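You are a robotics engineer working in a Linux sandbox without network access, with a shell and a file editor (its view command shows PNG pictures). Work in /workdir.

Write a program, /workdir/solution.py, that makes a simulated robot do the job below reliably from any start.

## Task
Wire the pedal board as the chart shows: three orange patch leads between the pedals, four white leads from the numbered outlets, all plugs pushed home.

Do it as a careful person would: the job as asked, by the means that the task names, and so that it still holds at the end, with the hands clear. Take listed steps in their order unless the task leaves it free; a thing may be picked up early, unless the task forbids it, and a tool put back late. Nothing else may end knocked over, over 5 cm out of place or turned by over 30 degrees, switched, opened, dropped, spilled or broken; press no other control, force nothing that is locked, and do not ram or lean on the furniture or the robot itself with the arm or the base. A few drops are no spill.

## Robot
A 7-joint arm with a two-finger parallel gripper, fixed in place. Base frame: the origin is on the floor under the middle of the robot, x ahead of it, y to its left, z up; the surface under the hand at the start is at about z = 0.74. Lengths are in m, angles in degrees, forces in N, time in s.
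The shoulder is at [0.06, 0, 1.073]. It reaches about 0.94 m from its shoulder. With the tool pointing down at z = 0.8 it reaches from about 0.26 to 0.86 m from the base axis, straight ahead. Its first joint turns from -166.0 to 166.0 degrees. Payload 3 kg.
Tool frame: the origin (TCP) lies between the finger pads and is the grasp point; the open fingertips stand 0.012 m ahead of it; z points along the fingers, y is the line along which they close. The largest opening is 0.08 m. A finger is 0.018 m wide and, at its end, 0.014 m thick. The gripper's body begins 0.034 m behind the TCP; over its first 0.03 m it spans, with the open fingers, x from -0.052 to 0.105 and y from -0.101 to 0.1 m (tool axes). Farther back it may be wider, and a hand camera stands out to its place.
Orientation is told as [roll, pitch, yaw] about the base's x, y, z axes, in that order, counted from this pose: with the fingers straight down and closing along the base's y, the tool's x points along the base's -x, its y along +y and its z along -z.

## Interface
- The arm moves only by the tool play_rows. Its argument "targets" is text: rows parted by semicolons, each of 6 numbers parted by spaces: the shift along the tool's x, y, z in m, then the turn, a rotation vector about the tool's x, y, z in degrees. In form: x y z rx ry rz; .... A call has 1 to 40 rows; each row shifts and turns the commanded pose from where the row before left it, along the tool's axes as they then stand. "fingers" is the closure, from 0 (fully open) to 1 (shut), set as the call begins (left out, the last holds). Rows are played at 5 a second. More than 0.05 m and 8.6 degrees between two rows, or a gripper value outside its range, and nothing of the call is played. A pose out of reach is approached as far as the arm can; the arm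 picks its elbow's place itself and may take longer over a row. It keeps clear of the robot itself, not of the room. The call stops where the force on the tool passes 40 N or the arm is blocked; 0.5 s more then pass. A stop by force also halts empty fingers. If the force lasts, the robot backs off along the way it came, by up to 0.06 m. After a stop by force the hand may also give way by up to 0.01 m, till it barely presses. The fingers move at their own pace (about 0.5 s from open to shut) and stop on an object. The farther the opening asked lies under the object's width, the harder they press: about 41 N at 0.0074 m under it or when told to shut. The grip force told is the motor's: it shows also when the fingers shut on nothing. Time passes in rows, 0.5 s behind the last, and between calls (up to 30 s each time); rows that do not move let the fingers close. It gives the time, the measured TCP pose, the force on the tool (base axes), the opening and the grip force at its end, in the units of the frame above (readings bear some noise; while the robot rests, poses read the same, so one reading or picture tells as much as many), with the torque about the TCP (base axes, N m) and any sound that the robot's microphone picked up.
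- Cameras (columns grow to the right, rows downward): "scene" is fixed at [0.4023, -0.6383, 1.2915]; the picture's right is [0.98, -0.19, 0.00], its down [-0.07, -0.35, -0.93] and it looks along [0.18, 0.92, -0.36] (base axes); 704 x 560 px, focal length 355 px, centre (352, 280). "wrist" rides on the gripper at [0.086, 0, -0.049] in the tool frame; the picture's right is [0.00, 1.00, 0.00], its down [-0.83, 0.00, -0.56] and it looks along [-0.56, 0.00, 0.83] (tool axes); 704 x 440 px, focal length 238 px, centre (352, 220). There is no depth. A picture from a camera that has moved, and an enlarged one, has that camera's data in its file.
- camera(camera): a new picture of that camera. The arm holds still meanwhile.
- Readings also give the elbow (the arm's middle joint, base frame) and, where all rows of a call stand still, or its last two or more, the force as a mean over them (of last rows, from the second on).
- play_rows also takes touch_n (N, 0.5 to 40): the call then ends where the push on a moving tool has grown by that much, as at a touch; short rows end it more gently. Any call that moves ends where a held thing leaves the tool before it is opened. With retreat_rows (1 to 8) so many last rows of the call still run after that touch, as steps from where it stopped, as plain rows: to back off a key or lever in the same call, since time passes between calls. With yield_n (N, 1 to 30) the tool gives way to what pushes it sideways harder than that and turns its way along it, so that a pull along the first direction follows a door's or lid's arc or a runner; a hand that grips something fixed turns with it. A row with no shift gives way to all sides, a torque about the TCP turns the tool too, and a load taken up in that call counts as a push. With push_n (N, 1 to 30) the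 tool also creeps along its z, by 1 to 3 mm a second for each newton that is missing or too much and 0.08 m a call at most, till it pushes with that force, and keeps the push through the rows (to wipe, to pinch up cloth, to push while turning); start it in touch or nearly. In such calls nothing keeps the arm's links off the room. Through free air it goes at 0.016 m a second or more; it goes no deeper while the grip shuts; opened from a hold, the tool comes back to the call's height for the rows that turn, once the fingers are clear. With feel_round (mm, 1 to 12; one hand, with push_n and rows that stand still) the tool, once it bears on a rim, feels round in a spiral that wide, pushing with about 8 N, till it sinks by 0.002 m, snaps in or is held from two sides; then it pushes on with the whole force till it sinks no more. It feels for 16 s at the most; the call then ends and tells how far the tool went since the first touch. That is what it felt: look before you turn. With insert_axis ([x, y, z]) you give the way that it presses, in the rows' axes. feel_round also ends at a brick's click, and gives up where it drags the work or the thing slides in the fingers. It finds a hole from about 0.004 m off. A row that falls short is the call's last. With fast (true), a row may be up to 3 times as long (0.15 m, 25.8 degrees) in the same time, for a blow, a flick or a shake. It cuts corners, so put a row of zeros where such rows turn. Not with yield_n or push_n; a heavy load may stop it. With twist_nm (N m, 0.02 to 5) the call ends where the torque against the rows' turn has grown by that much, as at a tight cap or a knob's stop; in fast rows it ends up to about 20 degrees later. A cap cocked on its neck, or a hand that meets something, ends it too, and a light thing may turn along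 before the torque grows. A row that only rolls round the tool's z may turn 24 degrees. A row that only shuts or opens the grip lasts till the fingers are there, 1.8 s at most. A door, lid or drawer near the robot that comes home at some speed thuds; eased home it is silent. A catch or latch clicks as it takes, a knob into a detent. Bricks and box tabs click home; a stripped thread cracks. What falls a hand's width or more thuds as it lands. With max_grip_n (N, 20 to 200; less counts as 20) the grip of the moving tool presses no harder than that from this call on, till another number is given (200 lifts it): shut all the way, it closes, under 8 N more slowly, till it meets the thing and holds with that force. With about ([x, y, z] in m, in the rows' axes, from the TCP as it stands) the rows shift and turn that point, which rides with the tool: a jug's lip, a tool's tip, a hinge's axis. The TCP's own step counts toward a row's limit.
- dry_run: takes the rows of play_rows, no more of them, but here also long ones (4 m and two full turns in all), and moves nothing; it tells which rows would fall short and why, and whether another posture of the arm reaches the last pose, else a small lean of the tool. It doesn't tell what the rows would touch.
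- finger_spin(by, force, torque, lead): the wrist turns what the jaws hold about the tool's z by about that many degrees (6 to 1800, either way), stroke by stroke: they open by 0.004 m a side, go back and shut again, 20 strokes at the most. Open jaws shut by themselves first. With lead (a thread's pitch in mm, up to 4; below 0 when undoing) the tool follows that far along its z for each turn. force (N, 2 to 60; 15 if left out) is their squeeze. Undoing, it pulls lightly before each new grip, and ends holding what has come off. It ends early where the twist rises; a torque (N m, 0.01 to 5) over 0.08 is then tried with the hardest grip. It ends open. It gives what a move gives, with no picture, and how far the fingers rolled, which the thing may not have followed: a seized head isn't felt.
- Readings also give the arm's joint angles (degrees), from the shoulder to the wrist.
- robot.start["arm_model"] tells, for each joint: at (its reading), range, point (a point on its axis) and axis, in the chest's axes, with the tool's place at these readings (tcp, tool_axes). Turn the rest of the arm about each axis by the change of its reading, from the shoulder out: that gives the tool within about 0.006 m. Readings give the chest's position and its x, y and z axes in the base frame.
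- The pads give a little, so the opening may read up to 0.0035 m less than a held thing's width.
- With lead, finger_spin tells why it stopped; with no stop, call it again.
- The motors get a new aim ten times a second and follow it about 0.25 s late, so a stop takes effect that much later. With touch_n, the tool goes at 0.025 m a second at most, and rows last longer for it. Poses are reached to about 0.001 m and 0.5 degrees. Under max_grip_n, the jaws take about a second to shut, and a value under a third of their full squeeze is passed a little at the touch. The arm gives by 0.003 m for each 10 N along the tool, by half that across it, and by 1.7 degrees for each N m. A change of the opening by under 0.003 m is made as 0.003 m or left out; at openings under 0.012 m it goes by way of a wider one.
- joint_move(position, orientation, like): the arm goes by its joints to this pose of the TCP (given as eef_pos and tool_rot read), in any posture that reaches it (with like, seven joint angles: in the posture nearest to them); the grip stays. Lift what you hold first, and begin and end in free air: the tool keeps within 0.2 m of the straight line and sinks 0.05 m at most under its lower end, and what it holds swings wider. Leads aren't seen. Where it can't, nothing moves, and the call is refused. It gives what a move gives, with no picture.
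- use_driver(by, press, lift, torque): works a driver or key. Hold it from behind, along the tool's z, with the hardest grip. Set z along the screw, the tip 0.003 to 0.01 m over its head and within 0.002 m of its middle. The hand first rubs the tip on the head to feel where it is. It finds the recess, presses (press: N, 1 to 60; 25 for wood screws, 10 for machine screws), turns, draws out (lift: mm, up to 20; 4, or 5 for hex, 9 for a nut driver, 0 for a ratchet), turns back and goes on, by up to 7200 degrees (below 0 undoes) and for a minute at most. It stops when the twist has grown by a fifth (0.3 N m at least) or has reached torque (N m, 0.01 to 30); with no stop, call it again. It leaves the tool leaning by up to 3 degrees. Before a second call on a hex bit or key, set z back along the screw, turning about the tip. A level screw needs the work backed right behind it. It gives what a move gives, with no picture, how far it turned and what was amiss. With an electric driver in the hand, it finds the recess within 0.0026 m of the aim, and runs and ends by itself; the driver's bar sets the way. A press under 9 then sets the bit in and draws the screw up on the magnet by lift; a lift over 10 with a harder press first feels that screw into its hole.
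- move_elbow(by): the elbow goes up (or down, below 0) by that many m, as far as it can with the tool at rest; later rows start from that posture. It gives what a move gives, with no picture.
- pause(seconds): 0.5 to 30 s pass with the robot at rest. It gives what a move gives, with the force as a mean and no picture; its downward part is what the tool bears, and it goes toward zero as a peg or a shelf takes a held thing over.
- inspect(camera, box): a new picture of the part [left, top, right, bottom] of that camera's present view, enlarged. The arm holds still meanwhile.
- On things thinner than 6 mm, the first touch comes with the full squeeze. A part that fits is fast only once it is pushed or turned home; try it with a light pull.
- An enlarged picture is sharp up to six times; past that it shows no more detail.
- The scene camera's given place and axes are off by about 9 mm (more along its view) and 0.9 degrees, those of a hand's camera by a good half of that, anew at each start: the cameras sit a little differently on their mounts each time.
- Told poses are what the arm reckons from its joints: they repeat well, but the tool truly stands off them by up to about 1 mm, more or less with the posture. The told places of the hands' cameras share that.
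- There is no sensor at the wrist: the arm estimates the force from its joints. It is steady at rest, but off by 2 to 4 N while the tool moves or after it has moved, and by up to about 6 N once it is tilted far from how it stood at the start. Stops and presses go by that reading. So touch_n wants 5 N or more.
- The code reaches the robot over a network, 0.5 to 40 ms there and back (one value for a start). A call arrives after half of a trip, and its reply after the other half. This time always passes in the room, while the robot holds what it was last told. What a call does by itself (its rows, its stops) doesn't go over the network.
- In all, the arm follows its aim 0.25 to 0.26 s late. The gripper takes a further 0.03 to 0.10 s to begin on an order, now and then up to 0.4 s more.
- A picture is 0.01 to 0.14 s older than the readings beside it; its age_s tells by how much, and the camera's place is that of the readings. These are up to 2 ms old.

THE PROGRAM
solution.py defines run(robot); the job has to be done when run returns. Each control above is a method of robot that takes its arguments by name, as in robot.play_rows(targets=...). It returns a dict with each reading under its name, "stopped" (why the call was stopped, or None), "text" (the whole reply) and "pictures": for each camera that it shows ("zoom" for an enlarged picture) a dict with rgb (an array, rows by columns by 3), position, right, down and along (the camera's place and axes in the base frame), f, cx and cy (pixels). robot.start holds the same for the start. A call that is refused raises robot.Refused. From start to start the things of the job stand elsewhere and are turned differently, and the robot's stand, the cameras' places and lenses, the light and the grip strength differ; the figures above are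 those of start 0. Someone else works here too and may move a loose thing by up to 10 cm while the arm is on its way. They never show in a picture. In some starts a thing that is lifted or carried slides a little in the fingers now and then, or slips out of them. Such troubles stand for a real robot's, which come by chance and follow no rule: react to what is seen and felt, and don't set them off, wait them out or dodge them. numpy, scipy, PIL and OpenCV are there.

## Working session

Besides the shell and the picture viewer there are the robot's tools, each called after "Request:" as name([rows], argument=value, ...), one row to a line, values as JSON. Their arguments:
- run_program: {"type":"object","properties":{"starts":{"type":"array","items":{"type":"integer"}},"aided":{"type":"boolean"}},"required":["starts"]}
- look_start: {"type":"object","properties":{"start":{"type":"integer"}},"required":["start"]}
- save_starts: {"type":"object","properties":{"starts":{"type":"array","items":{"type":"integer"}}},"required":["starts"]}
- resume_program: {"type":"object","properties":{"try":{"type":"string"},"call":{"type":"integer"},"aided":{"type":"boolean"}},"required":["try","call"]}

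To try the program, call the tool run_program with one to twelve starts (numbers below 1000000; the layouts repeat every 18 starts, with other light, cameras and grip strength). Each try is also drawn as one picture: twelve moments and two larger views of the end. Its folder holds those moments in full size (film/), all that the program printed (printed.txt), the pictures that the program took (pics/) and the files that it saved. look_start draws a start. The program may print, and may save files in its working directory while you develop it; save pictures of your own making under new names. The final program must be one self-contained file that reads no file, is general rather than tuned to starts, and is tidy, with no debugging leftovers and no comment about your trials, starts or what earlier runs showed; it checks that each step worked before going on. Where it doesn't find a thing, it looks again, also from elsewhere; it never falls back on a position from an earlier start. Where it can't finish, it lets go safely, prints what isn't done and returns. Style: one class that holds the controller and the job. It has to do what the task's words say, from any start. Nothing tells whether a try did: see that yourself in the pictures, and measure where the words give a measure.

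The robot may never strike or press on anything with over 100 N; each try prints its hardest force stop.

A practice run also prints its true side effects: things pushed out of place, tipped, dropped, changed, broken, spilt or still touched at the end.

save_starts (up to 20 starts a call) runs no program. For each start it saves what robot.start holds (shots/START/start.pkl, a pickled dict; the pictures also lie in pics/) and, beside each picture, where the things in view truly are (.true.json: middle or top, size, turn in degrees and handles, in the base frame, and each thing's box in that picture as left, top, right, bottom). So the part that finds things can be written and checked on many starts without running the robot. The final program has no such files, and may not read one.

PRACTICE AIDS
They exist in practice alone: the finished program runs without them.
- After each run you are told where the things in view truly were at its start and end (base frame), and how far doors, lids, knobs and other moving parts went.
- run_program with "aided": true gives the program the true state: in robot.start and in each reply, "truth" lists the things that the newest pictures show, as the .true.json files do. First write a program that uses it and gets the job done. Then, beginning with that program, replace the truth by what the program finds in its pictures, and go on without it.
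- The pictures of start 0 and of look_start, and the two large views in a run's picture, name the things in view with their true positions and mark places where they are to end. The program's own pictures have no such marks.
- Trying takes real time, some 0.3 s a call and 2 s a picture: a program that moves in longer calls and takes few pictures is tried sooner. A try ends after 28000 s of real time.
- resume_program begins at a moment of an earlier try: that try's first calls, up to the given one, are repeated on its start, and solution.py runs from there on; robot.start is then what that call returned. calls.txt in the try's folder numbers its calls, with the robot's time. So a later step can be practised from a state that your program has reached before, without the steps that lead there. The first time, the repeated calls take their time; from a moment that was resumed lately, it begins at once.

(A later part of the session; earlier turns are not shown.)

View /workdir/tmp/m_wrist0.png

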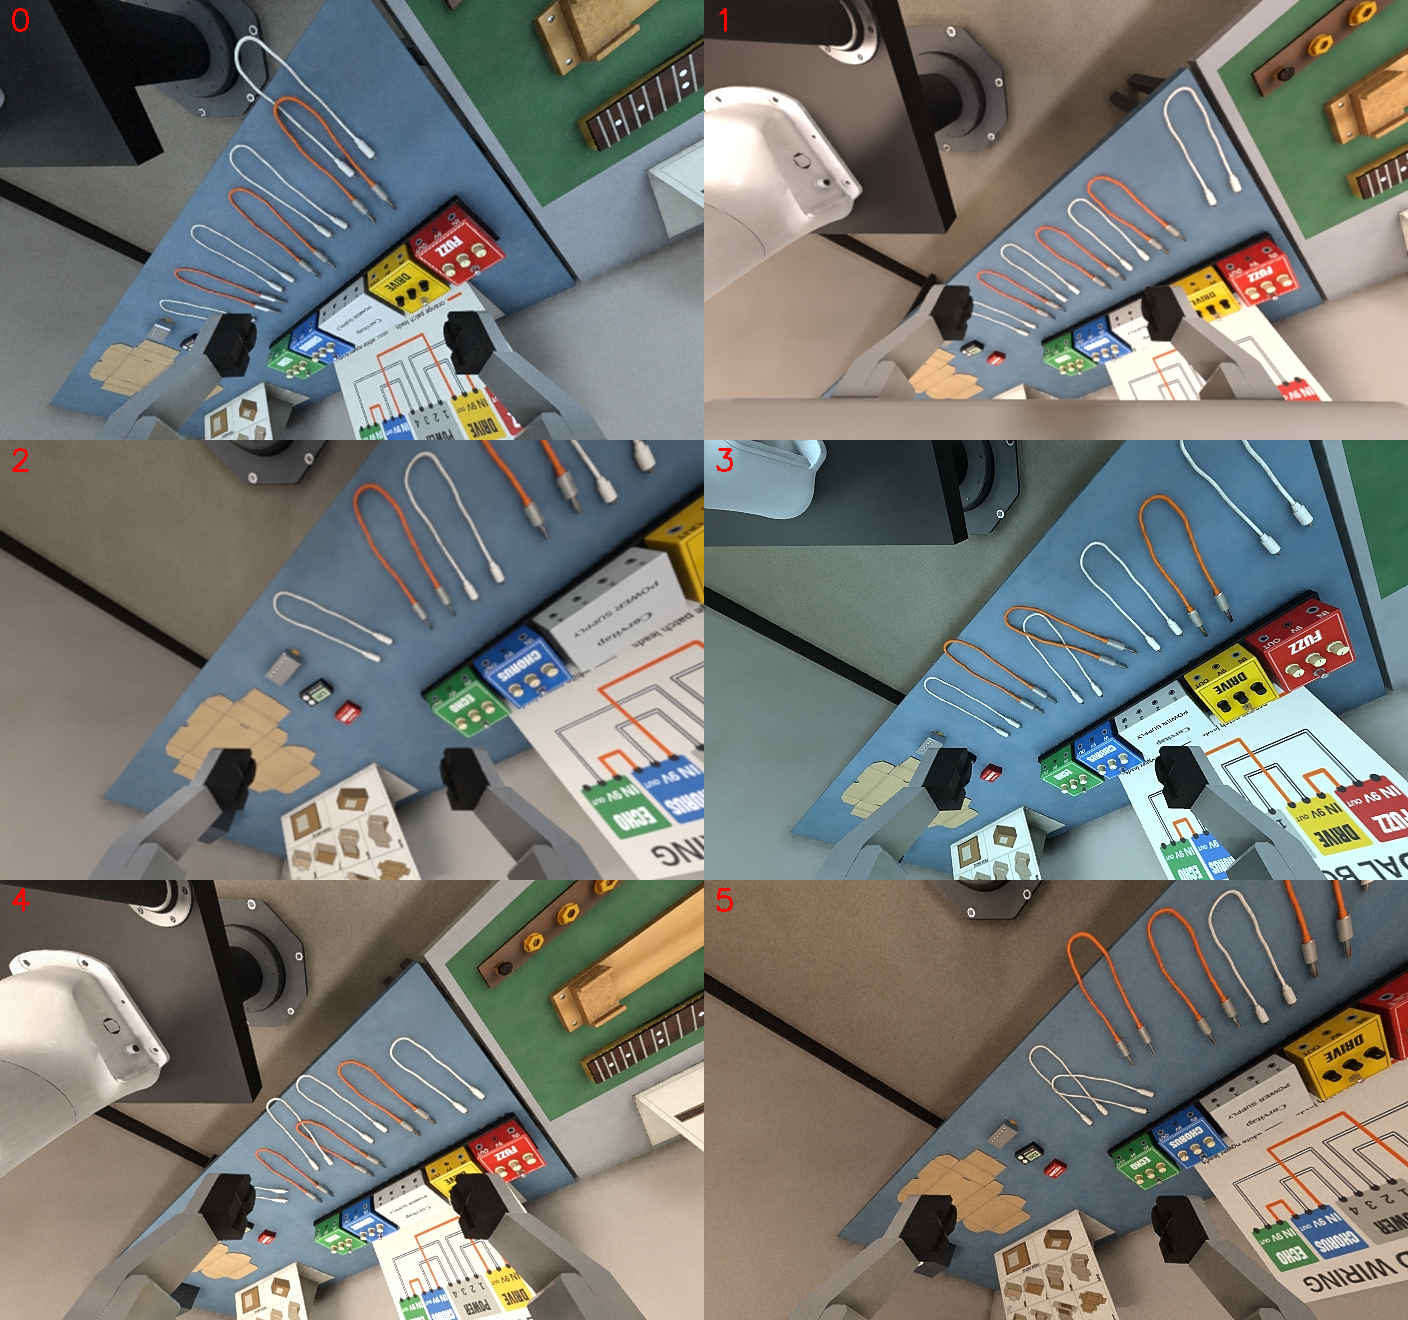

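View /workdir/tmp/m_scene0.png

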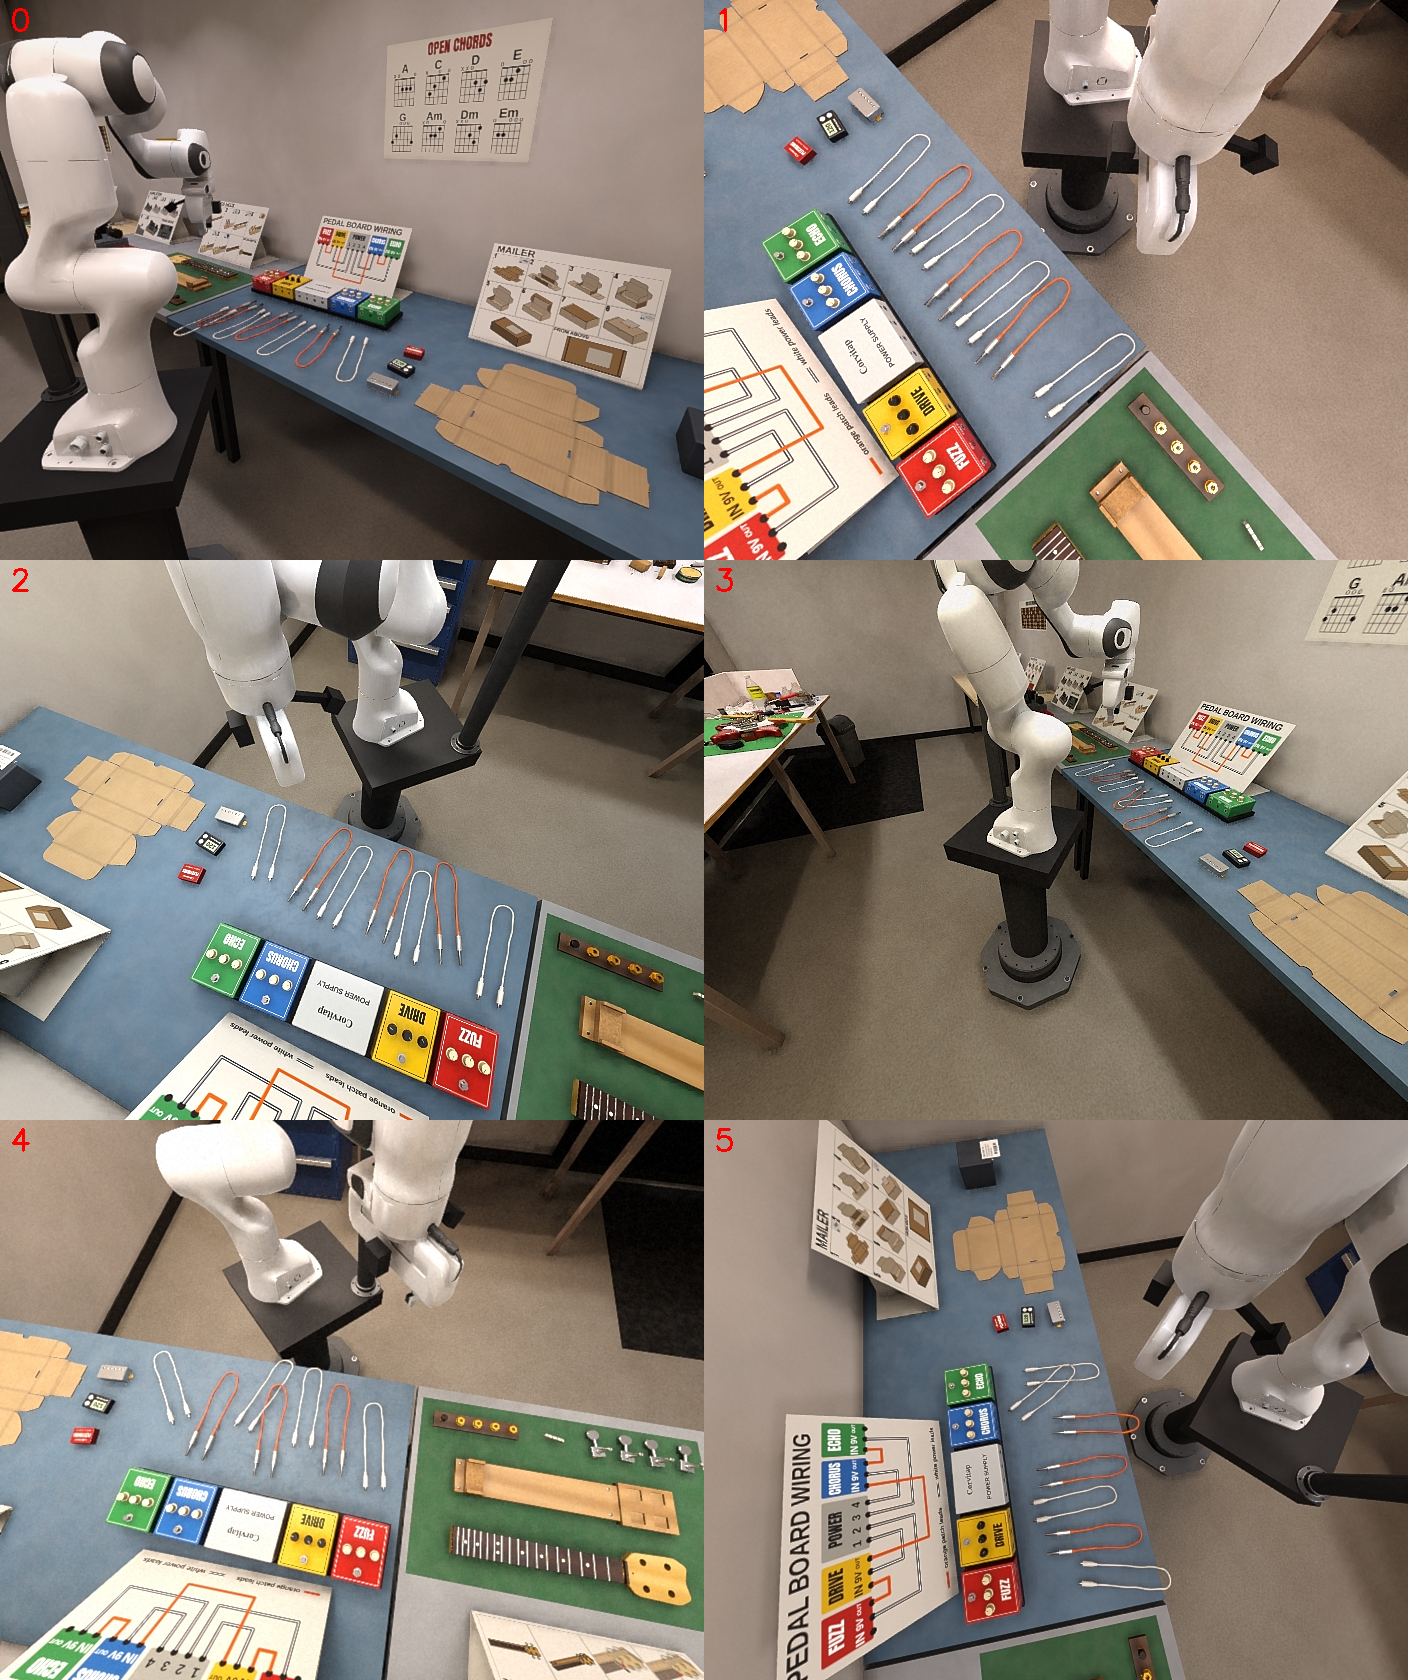

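View /workdir/tmp/m_scene1.png

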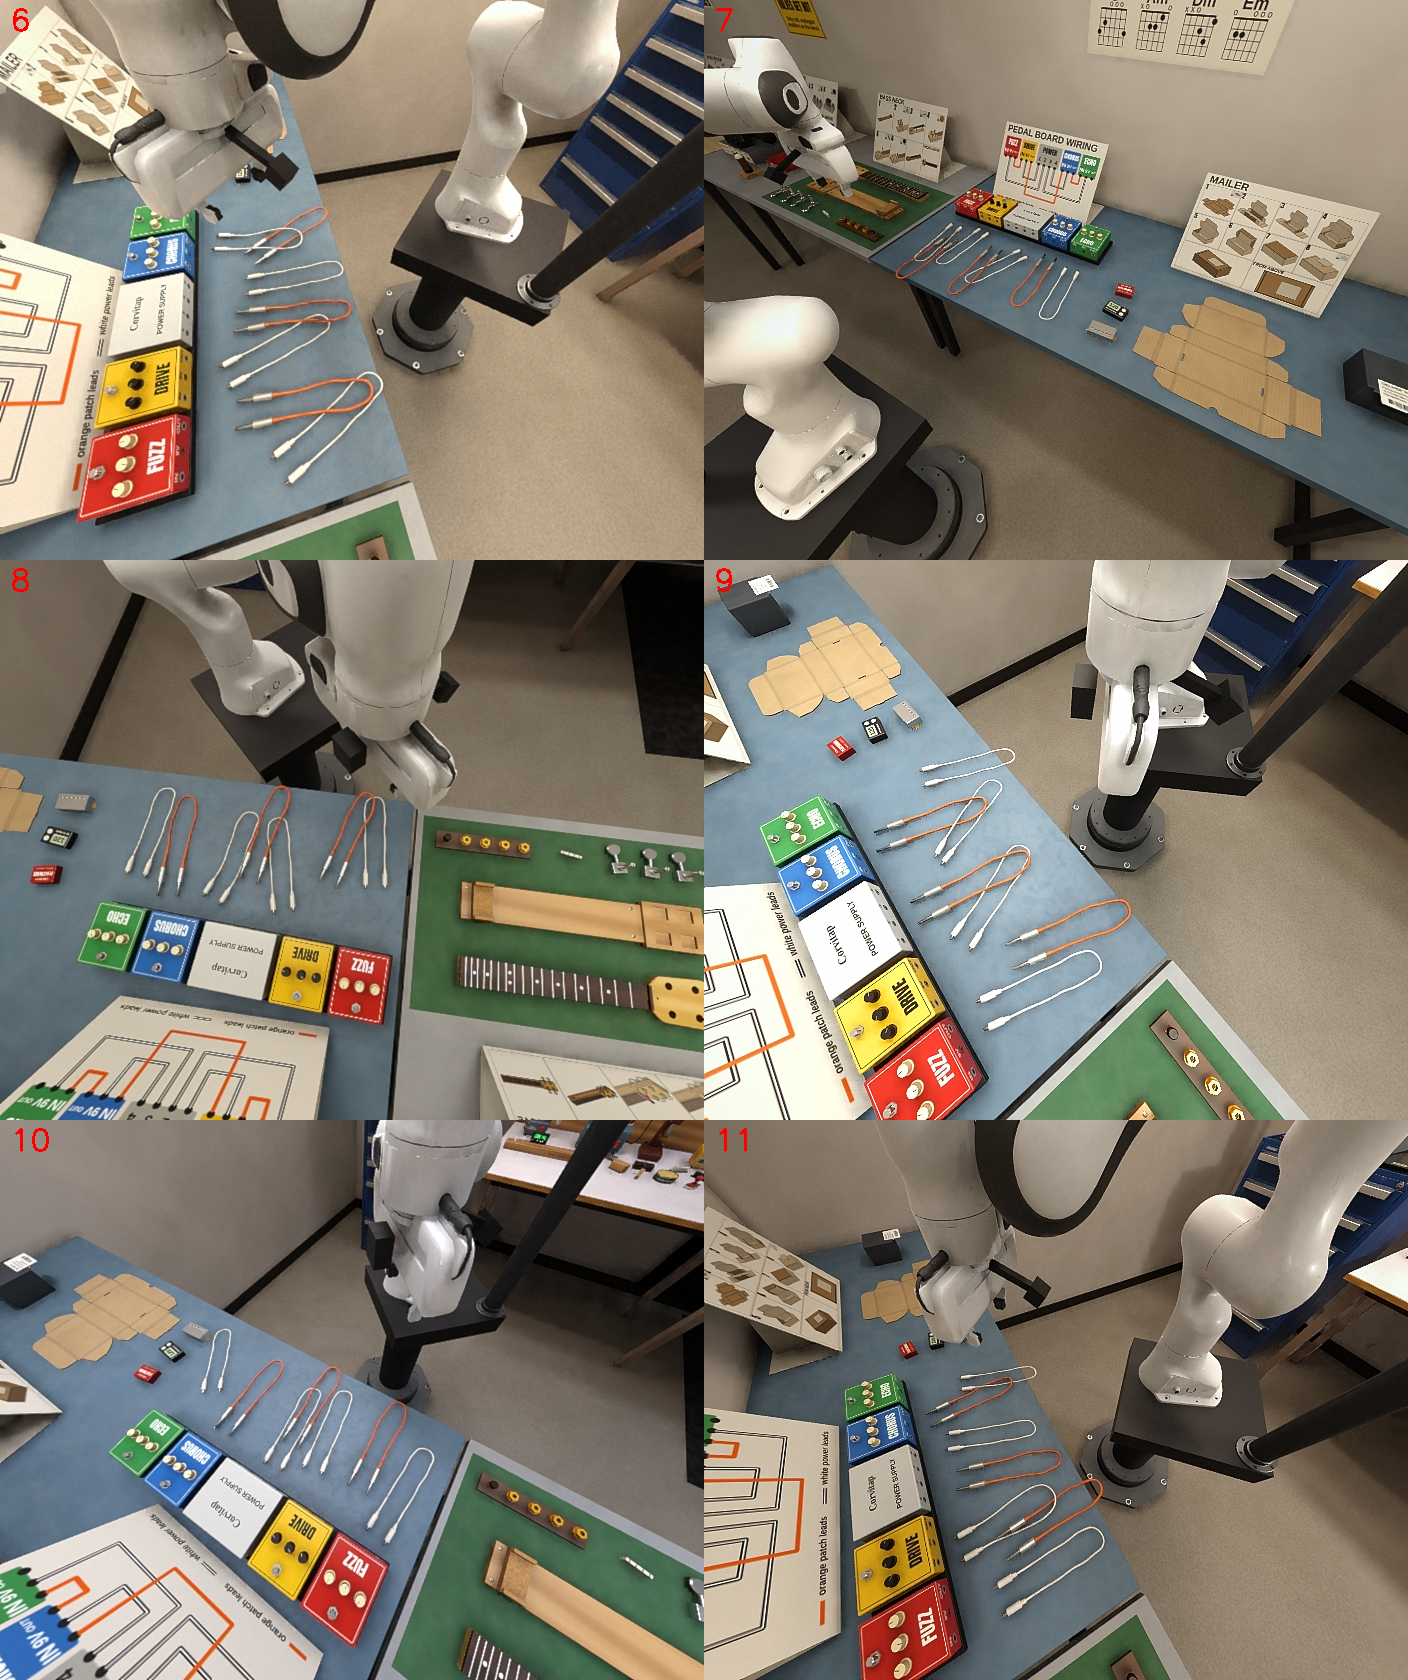

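View /workdir/tmp/m_scene2.png

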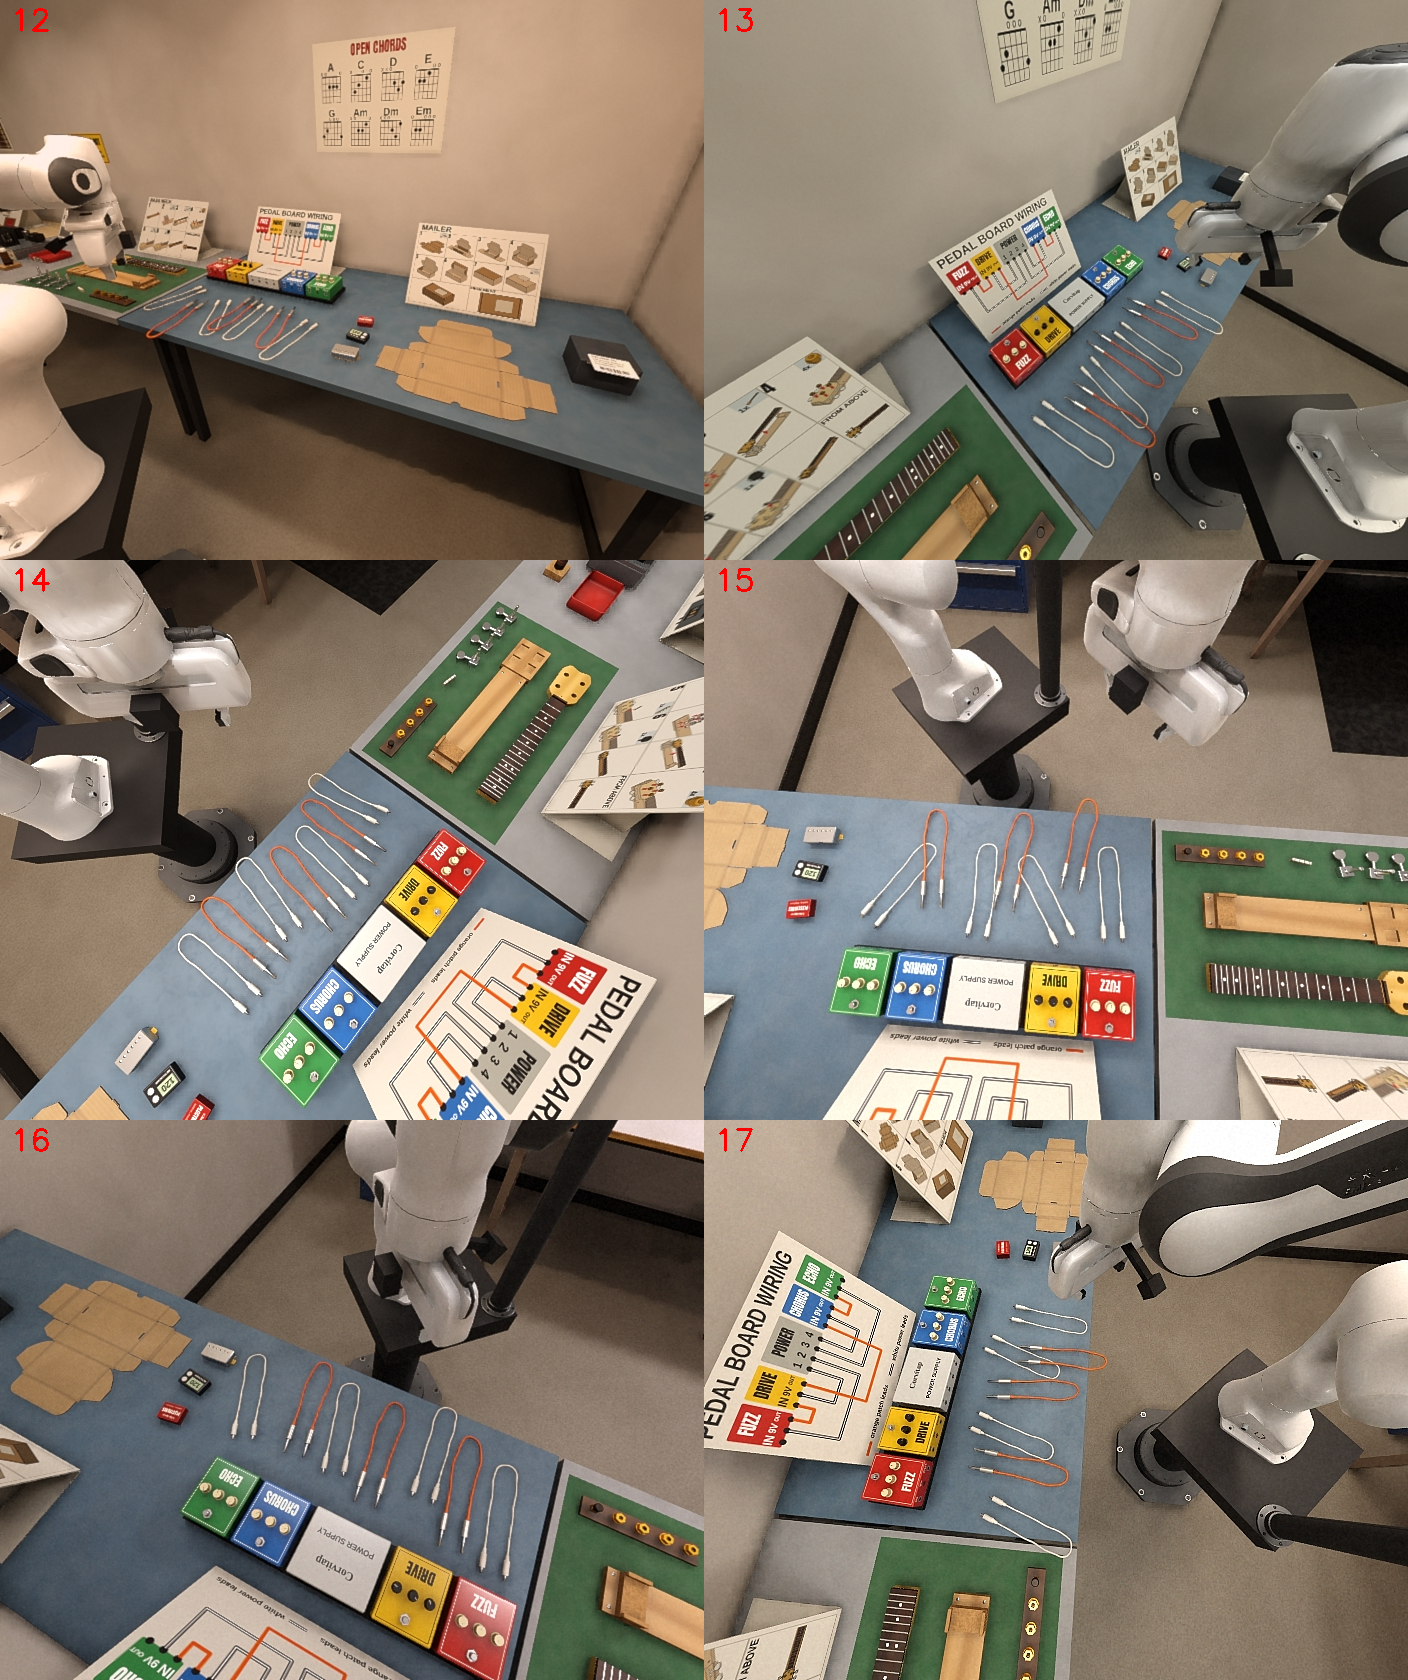

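View /workdir/tmp/m_wrist1.png

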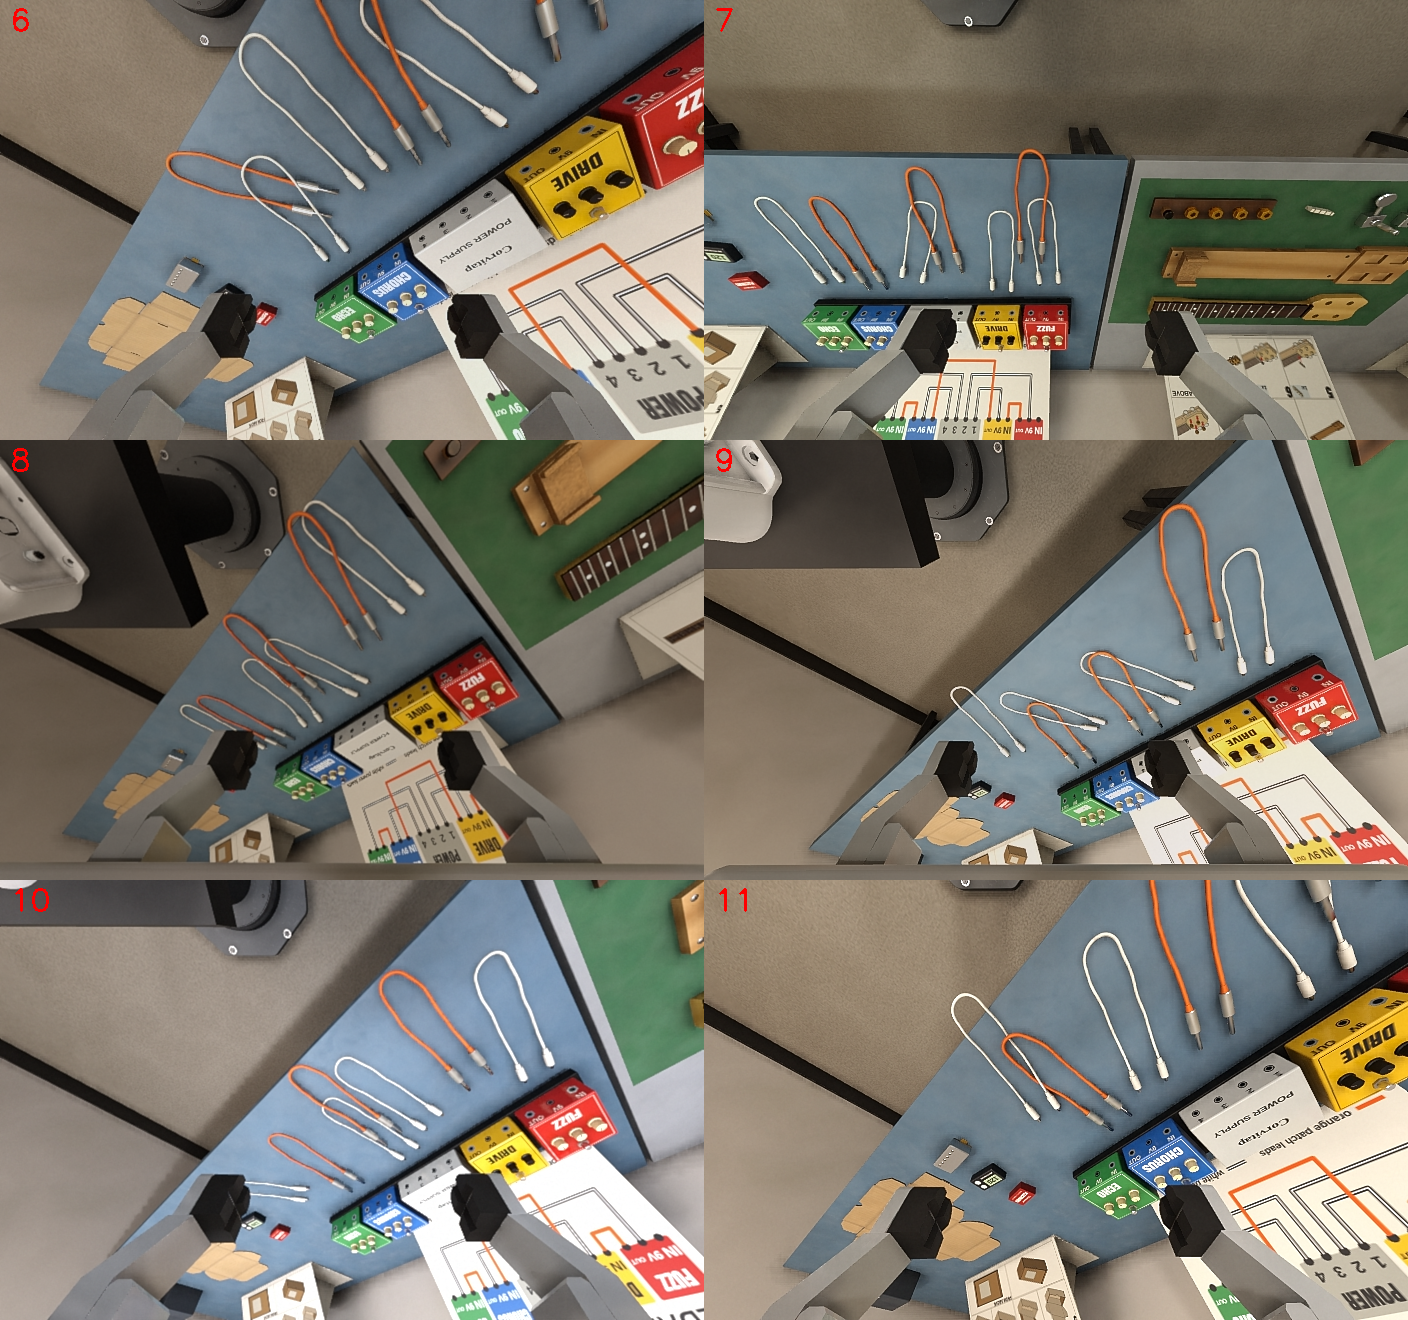

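View /workdir/tmp/m_wrist2.png

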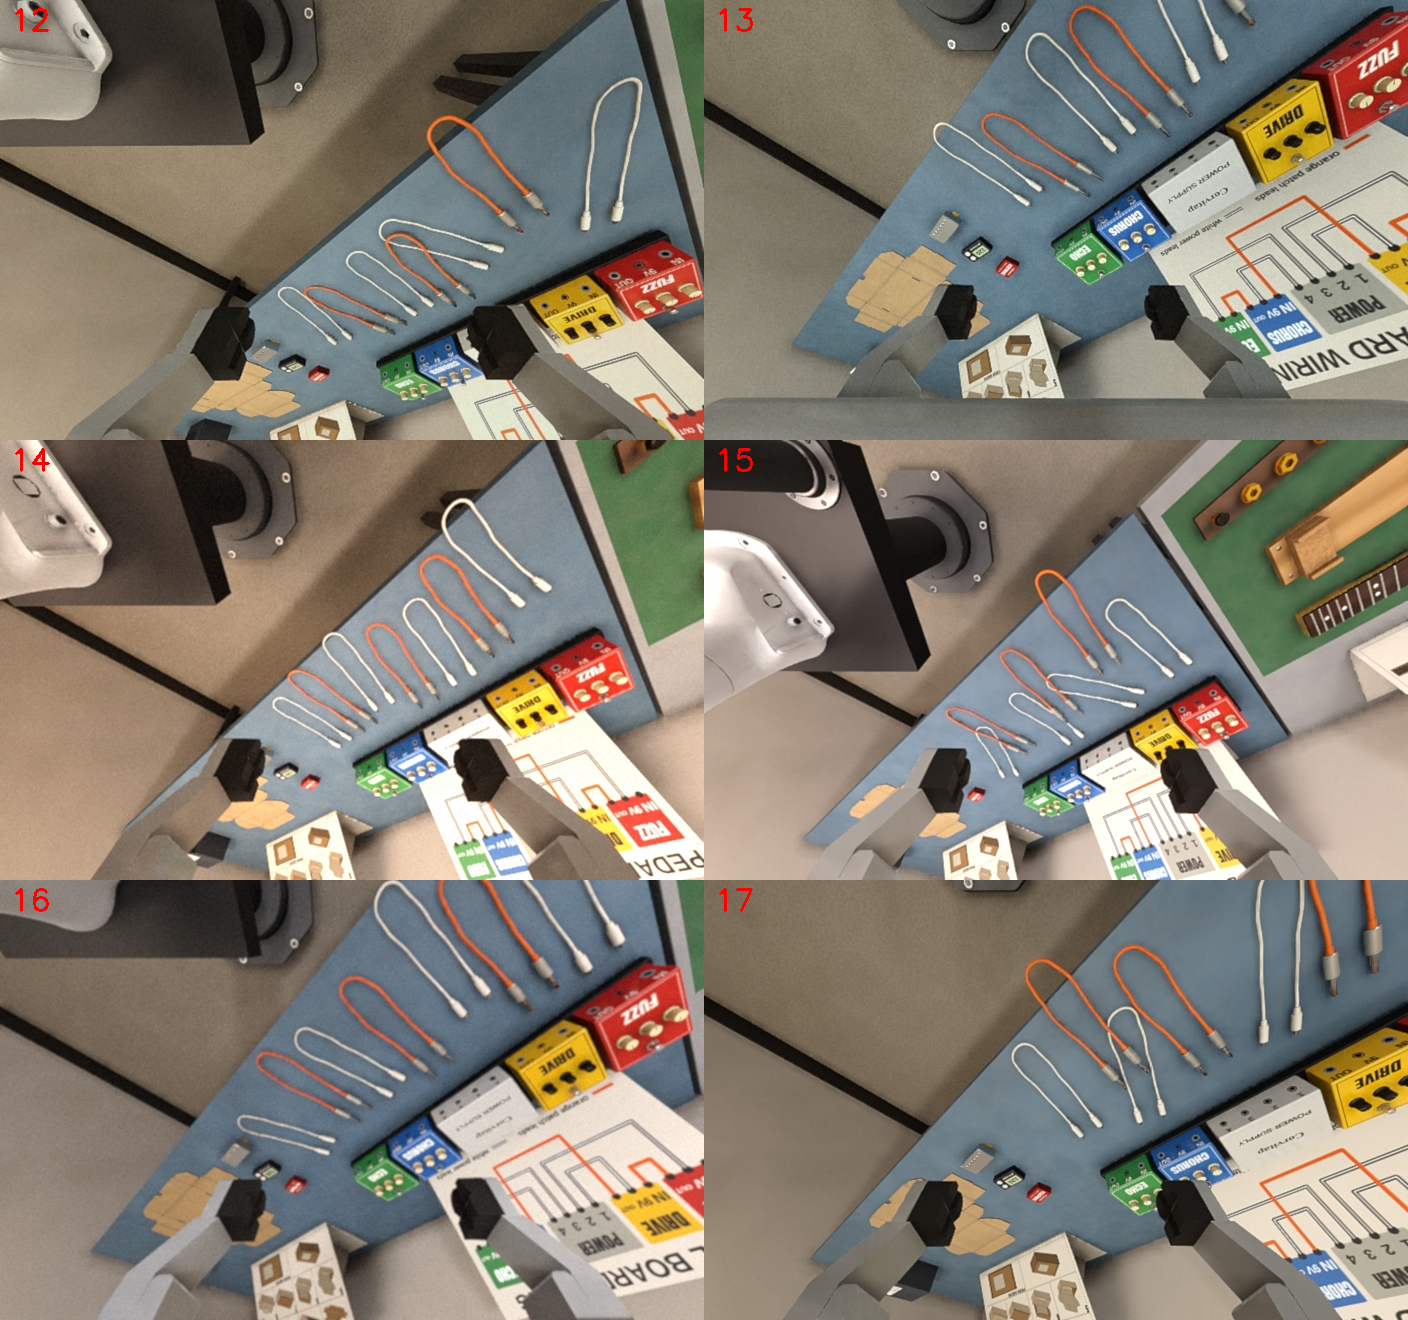

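```bash
cd /workdir; cat > tmp/tr.py <<'E'
import json,numpy as np
for s in range(18):
    T={}
    for c in ['wrist','scene']:
        for t in json.load(open(f'shots/{s}/pics/000_{c}.true.json'))['things']:
            T[(t['name'],tuple(t['centre']))]=t
    names={}
    for t in T.values(): names[t['name']]=names.get(t['name'],0)+1
    P=[t for t in T.values() if 'plug' in t['name']]
    print(s,names, 'yaw',[int(t['yaw']) for t in P], 'tilt',set(t['tilt'] for t in P), 'z',set(t['centre'][2] for t in P))
    print('     r',[round(float(np.hypot(t['centre'][0]-.06,t['centre'][1])),2) for t in P])
E
python3 tmp/tr.py
cat > solution.py <<'E'
import numpy as np, pickle, os, sys
from scipy.spatial.transform import Rotation as Rot
R0=np.diag([-1.,1,-1])
def pose(r):
    return np.array(r['eef_pos']), Rot.from_euler('xyz',r['tool_rot'],degrees=True).as_matrix()@R0
class A:
    def __init__(s,robot):
        s.r=robot; s.p,s.R=pose(robot.start)
    def go(s,p,R,step=0.04,**k):
        p=np.array(p,float)
        rv=Rot.from_matrix(s.R.T@R).as_rotvec()
        n=int(max(np.linalg.norm(p-s.p)/step,np.degrees(np.linalg.norm(rv))/8))+1
        rows=[];Rc=s.R
        for i in range(n):
            d=Rc.T@(p-s.p)/n
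            rows.append(' '.join('%.6f'%v for v in list(d)+list(np.degrees(rv/n))))
            Rc=Rc@Rot.from_rotvec(rv/n).as_matrix()
        r=s.r.play_rows(targets='; '.join(rows),**k)
        s.p,s.R=p,R
        print(r['text'], list(r.keys()), list(r.get('pictures',{}).keys()))
        return r
def ori(yaw,pitch=0):
    return Rot.from_euler('xyz',[0,pitch,yaw],degrees=True).as_matrix()@R0
def run(robot):
    print(os.getcwd(), sys.path, os.listdir('.'))
    print(robot.start['truth'])
    a=A(robot)
    yaw=45.; u=np.array([np.cos(np.radians(yaw)),np.sin(np.radians(yaw)),0]); v=np.array([-u[1],u[0],0])
    c=np.array([0.40,0.52,0.74])
    out=[]
    def shot(zooms=()):
        r=robot.camera(camera='wrist'); out.append(r); print(r.get('truth'))
        for b in zooms:
            r=robot.inspect(camera='wrist',box=b); out.append(r); print(r['text']); print({k:v if k!='rgb' else v.shape for k,v in r['pictures']['zoom'].items()})
    a.go(c-0.12*u+[0,0,0.28],ori(yaw)); shot([[176,110,528,330]])
    a.go(c-0.10*u+[0,0,0.16],ori(yaw,-30)); shot([[176,110,528,330]])
    a.go(c-0.08*u+[0,0,0.07],ori(yaw,-20)); shot([[176,110,528,330],[0,110,352,330],[352,110,704,330]])
    a.go(c-0.08*u+[0,0,0.07],ori(yaw,-20),fingers=0.85); shot([[264,260,440,370]])
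    robot.camera(camera='scene')
    robot.inspect(camera='scene',box=[100,100,450,380])
    pickle.dump(out,open('out.pkl','wb'))
E
```

```text
0 {'power lead': 3, 'power plug': 6, 'patch lead': 3, 'patch plug': 4} yaw [135, 135, 131, 129, 142, 136, 128, 126, 134, 134] tilt {90} z {0.745, 0.746}
     r [0.57, 0.54, 0.61, 0.59, 0.56, 0.54, 0.57, 0.55, 0.53, 0.53]
1 {'power lead': 3, 'power plug': 6, 'patch lead': 3, 'patch plug': 4} yaw [130, 130, 143, 143, 135, 135, 139, 139, 134, 134] tilt {90} z {0.745, 0.746}
     r [0.74, 0.71, 0.67, 0.65, 0.64, 0.62, 0.6, 0.59, 0.55, 0.53]
2 {'power lead': 3, 'power plug': 6, 'patch lead': 3, 'patch plug': 4} yaw [136, 136, 155, 155, 141, 141, 136, 136, 130, 130] tilt {90} z {0.745, 0.746}
     r [0.79, 0.77, 0.68, 0.67, 0.68, 0.67, 0.62, 0.61, 0.61, 0.6]
3 {'power lead': 3, 'power plug': 6, 'patch lead': 3, 'patch plug': 4} yaw [146, 146, 131, 131, 136, 136, 157, 155, 124, 125] tilt {89, 90} z {0.745, 0.746, 0.747}
     r [0.68, 0.66, 0.65, 0.63, 0.6, 0.58, 0.54, 0.54, 0.57, 0.55]
4 {'power lead': 3, 'power plug': 6, 'patch lead': 3, 'patch plug': 4} yaw [144, 144, 141, 141, 139, 139, 141, 142, 115, 117] tilt {90, 87} z {0.745, 0.746}
     r [0.66, 0.64, 0.57, 0.56, 0.5, 0.49, 0.54, 0.53, 0.44, 0.43]
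5 {'power lead': 3, 'power plug': 6, 'patch lead': 3, 'patch plug': 4} yaw [120, 120, 130, 130, 136, 136, 134, 134, 161, 164] tilt {90} z {0.745, 0.746}
     r [0.7, 0.67, 0.7, 0.68, 0.7, 0.69, 0.64, 0.63, 0.66, 0.68]
6 {'power lead': 3, 'power plug': 6, 'patch lead': 3, 'patch plug': 4} yaw [157, 156, 131, 129, 151, 151, 131, 127, 134, 134] tilt {89, 90} z {0.745, 0.746, 0.747}
     r [0.7, 0.69, 0.69, 0.66, 0.67, 0.67, 0.6, 0.59, 0.57, 0.56]
7 {'power lead': 3, 'power plug': 6, 'patch lead': 3, 'patch plug': 4} yaw [94, 94, 87, 87, 84, 84, 92, 91, 66, 66] tilt {89, 90} z {0.745, 0.746}
     r [0.72, 0.71, 0.64, 0.62, 0.71, 0.7, 0.61, 0.61, 0.66, 0.64]
8 {'power lead': 3, 'power plug': 6, 'patch lead': 3, 'patch plug': 4} yaw [142, 142, 121, 119, 150, 150, 130, 127, 115, 115] tilt {89, 90} z {0.745, 0.746}
     r [0.61, 0.58, 0.55, 0.52, 0.56, 0.56, 0.48, 0.47, 0.54, 0.52]
9 {'power lead': 3, 'power plug': 6, 'patch lead': 3, 'patch plug': 4} yaw [120, 120, 119, 119, 158, 155, 127, 125, 156, 165] tilt {89, 90, 86} z {0.745, 0.746, 0.747}
     r [0.79, 0.76, 0.68, 0.65, 0.7, 0.7, 0.71, 0.7, 0.63, 0.63]
10 {'power lead': 3, 'power plug': 6, 'patch lead': 3, 'patch plug': 4} yaw [129, 129, 138, 138, 146, 146, 141, 139, 144, 144] tilt {90} z {0.745, 0.746}
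     r [0.74, 0.72, 0.65, 0.64, 0.65, 0.65, 0.6, 0.61, 0.68, 0.68]
11 {'power lead': 3, 'power plug': 6, 'patch lead': 3, 'patch plug': 4} yaw [136, 136, 139, 139, 137, 137, 121, 121, 119, 119] tilt {90} z {0.745, 0.746}
     r [0.63, 0.62, 0.56, 0.55, 0.64, 0.63, 0.58, 0.57, 0.59, 0.59]
12 {'power lead': 3, 'power plug': 6, 'patch lead': 3, 'patch plug': 4} yaw [113, 113, 141, 141, 162, 161, 138, 136, 135, 135] tilt {90} z {0.745, 0.746}
     r [0.77, 0.74, 0.64, 0.63, 0.65, 0.65, 0.68, 0.67, 0.65, 0.65]
13 {'power lead': 3, 'power plug': 6, 'patch lead': 3, 'patch plug': 4} yaw [148, 148, 150, 147, 132, 130, 143, 143, 138, 138] tilt {89, 90} z {0.745, 0.746}
     r [0.7, 0.68, 0.61, 0.59, 0.6, 0.58, 0.58, 0.58, 0.54, 0.53]
14 {'power lead': 3, 'power plug': 6, 'patch lead': 3, 'patch plug': 4} yaw [150, 145, 139, 137, 129, 129, 127, 127, 123, 123] tilt {90} z {0.745, 0.746}
     r [0.76, 0.73, 0.74, 0.72, 0.72, 0.7, 0.68, 0.66, 0.62, 0.6]
15 {'power lead': 3, 'power plug': 6, 'patch lead': 3, 'patch plug': 4} yaw [140, 140, 126, 126, 166, 166, 129, 129, 130, 130] tilt {88, 90} z {0.745, 0.746, 0.747}
     r [0.76, 0.74, 0.61, 0.58, 0.69, 0.69, 0.58, 0.55, 0.63, 0.62]
16 {'power lead': 3, 'power plug': 6, 'patch lead': 3, 'patch plug': 4} yaw [142, 142, 142, 142, 139, 139, 142, 142, 151, 151] tilt {90} z {0.745, 0.746}
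     r [0.73, 0.71, 0.66, 0.64, 0.58, 0.56, 0.58, 0.57, 0.54, 0.54]
17 {'power lead': 3, 'power plug': 6, 'patch lead': 3, 'patch plug': 4} yaw [114, 114, 130, 128, 117, 115, 140, 140, 114, 114] tilt {90} z {0.745, 0.746}
     r [0.69, 0.66, 0.68, 0.66, 0.68, 0.66, 0.63, 0.63, 0.68, 0.67]
```

Request:
run_program(starts=[0], aided=true)

```text
start 0: the program ran to its end; ended at 7 s after 16 calls; force stops 0; side effects: none; picture: runs/003_start0/film.png
truly, at the start (base frame, m): power lead middle [0.075, 0.468, 0.742]; power plug middle [0.14, 0.562, 0.745], turned 135.0 degrees; power plug middle [0.169, 0.532, 0.745], turned 135.0 degrees; patch lead middle [0.136, 0.497, 0.744]; patch plug middle [0.216, 0.591, 0.746], turned 131.0 degrees; patch plug middle [0.242, 0.56, 0.746], turned 129.0 degrees; power lead middle [0.201, 0.424, 0.742]; power plug middle [0.269, 0.52, 0.745], turned 142.0 degrees; power plug middle [0.287, 0.49, 0.745], turned 136.0 degrees; patch lead middle [0.269, 0.395, 0.743]; patch plug middle [0.353, 0.485, 0.746], turned 128.0 degrees; patch plug middle [0.379, 0.452, 0.746], turned 126.0 degrees; power lead middle [0.34, 0.313, 0.742]; power plug middle [0.405, 0.407, 0.745], turned 134.0 degrees; power plug middle [0.435, 0.377, 0.745], turned 134.0 degrees; patch lead middle [0.431, 0.245, 0.743]
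truly, at the end (base frame, m): power lead middle [0.075, 0.468, 0.742]; power plug middle [0.14, 0.562, 0.745], turned 135.0 degrees; power plug middle [0.169, 0.532, 0.745], turned 135.0 degrees; patch lead middle [0.136, 0.497, 0.744]; patch plug middle [0.216, 0.591, 0.746], turned 131.0 degrees; patch plug middle [0.242, 0.56, 0.746], turned 129.0 degrees; power lead middle [0.201, 0.424, 0.742]; power plug middle [0.269, 0.52, 0.745], turned 142.0 degrees; power plug middle [0.287, 0.49, 0.745], turned 136.0 degrees; patch lead middle [0.269, 0.395, 0.743]; patch plug middle [0.353, 0.485, 0.746], turned 128.0 degrees; patch plug middle [0.379, 0.452, 0.746], turned 126.0 degrees; power lead middle [0.34, 0.313, 0.742]; power plug middle [0.405, 0.407, 0.745], turned 134.0 degrees; power plug middle [0.435, 0.377, 0.745], turned 134.0 degrees; patch lead middle [0.431, 0.245, 0.743]
0, 'foot_top_z': [0.74, 0.751]}, {'name': 'power plug', 'centre': [0.169, 0.532, 0.745], 'size': [0.011, 0.011, 0.045], 'yaw': 135.0, 'tilt': 90, 'foot_top_z': [0.74, 0.751]}, {'name': 'patch lead', 'centre': [0.136, 0.497, 0.744], 'corners': [[0.086, 0.44, 0.746], [0.215, 0.538, 0.746], [0.19, 0.569, 0.746], [0.072, 0.462, 0.745]], 'top_z': 0.746}, {'name': 'patch plug', 'centre': [0.216, 0.591, 0.746], 'size': [0.013, 0.013, 0.071], 'yaw': 131.0, 'tilt': 90, 'foot_top_z': [0.74, 0.753]}, {'name': 'patch plug', 'centre': [0.242, 0.56, 0.746], 'size': [0.013, 0.013, 0.071], 'yaw': 129.0, 'tilt': 90, 'foot_top_z': [0.74, 0.753]}, {'name': 'power lead', 'centre': [0.201, 0.424, 0.742], 'corners': [[0.133, 0.383, 0.742], [0.157, 0.36, 0.742], [0.272, 0.475, 0.745], [0.256, 0.503, 0.745]], 'top_z': 0.745}, {'name': 'power plug', 'centre': [0.269, 0.52, 0.745], 'size': [0.011, 0.011, 0.045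], 'yaw': 142.0, 'tilt': 90, 'foot_top_z': [0.74, 0.751]}, {'name': 'power plug', 'centre': [0.287, 0.49, 0.745], 'size': [0.011, 0.011, 0.045], 'yaw': 136.0, 'tilt': 90, 'foot_top_z': [0.74, 0.751]}, {'name': 'patch lead', 'centre': [0.269, 0.395, 0.743], 'corners': [[0.217, 0.341, 0.743], [0.351, 0.432, 0.746], [0.325, 0.463, 0.746], [0.203, 0.363, 0.742]], 'top_z': 0.746}, {'name': 'patch plug', 'centre': [0.353, 0.485, 0.746], 'size': [0.013, 0.013, 0.071], 'yaw': 128.0, 'tilt': 90, 'foot_top_z': [0.74, 0.753]}, {'name': 'patch plug', 'centre': [0.379, 0.452, 0.746], 'size': [0.013, 0.013, 0.071], 'yaw': 126.0, 'tilt': 90, 'foot_top_z': [0.74, 0.753]}, {'name': 'power lead', 'centre': [0.34, 0.313, 0.742], 'corners': [[0.274, 0.267, 0.742], [0.297, 0.248, 0.742], [0.42, 0.362, 0.745], [0.39, 0.392, 0.745]], 'top_z': 0.745}, {'name': 'power plug', 'centre': [0.405, 0.407, 0.745], 'size': [0.011, 0.011, 0.045], 'yaw': 134.0, 'tilt': 90, 'foot_top_z': [0.74, 0.751]}, {'name': 'power plug', 'centre': [0.435, 0.377, 0.745], 'size': [0.011, 0.011, 0.045], 'yaw': 134.0, 'tilt': 90, 'foot_top_z': [0.74, 0.751]}, {'name': 'patch lead', 'centre': [0.431, 0.245, 0.743], 'corners': [[0.382, 0.191, 0.742], [0.403, 0.175, 0.743], [0.493, 0.31, 0.746], [0.456, 0.331, 0.746]], 'top_z': 0.746}]
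4.00 times; it has an f, cx and cy of its own
{'position': array([0.2745, 0.3937, 0.8261]), 'right': array([-0.7076,  0.7067,  0.0027]), 'down': array([0.4141, 0.4114, 0.8119]), 'along': array([ 0.5727,  0.5756, -0.5837]), 'f': 952.6, 'cx': 352.0, 'cy': -160.0, 'age_s': 0.051, 'rgb': (440, 704, 3)}
```

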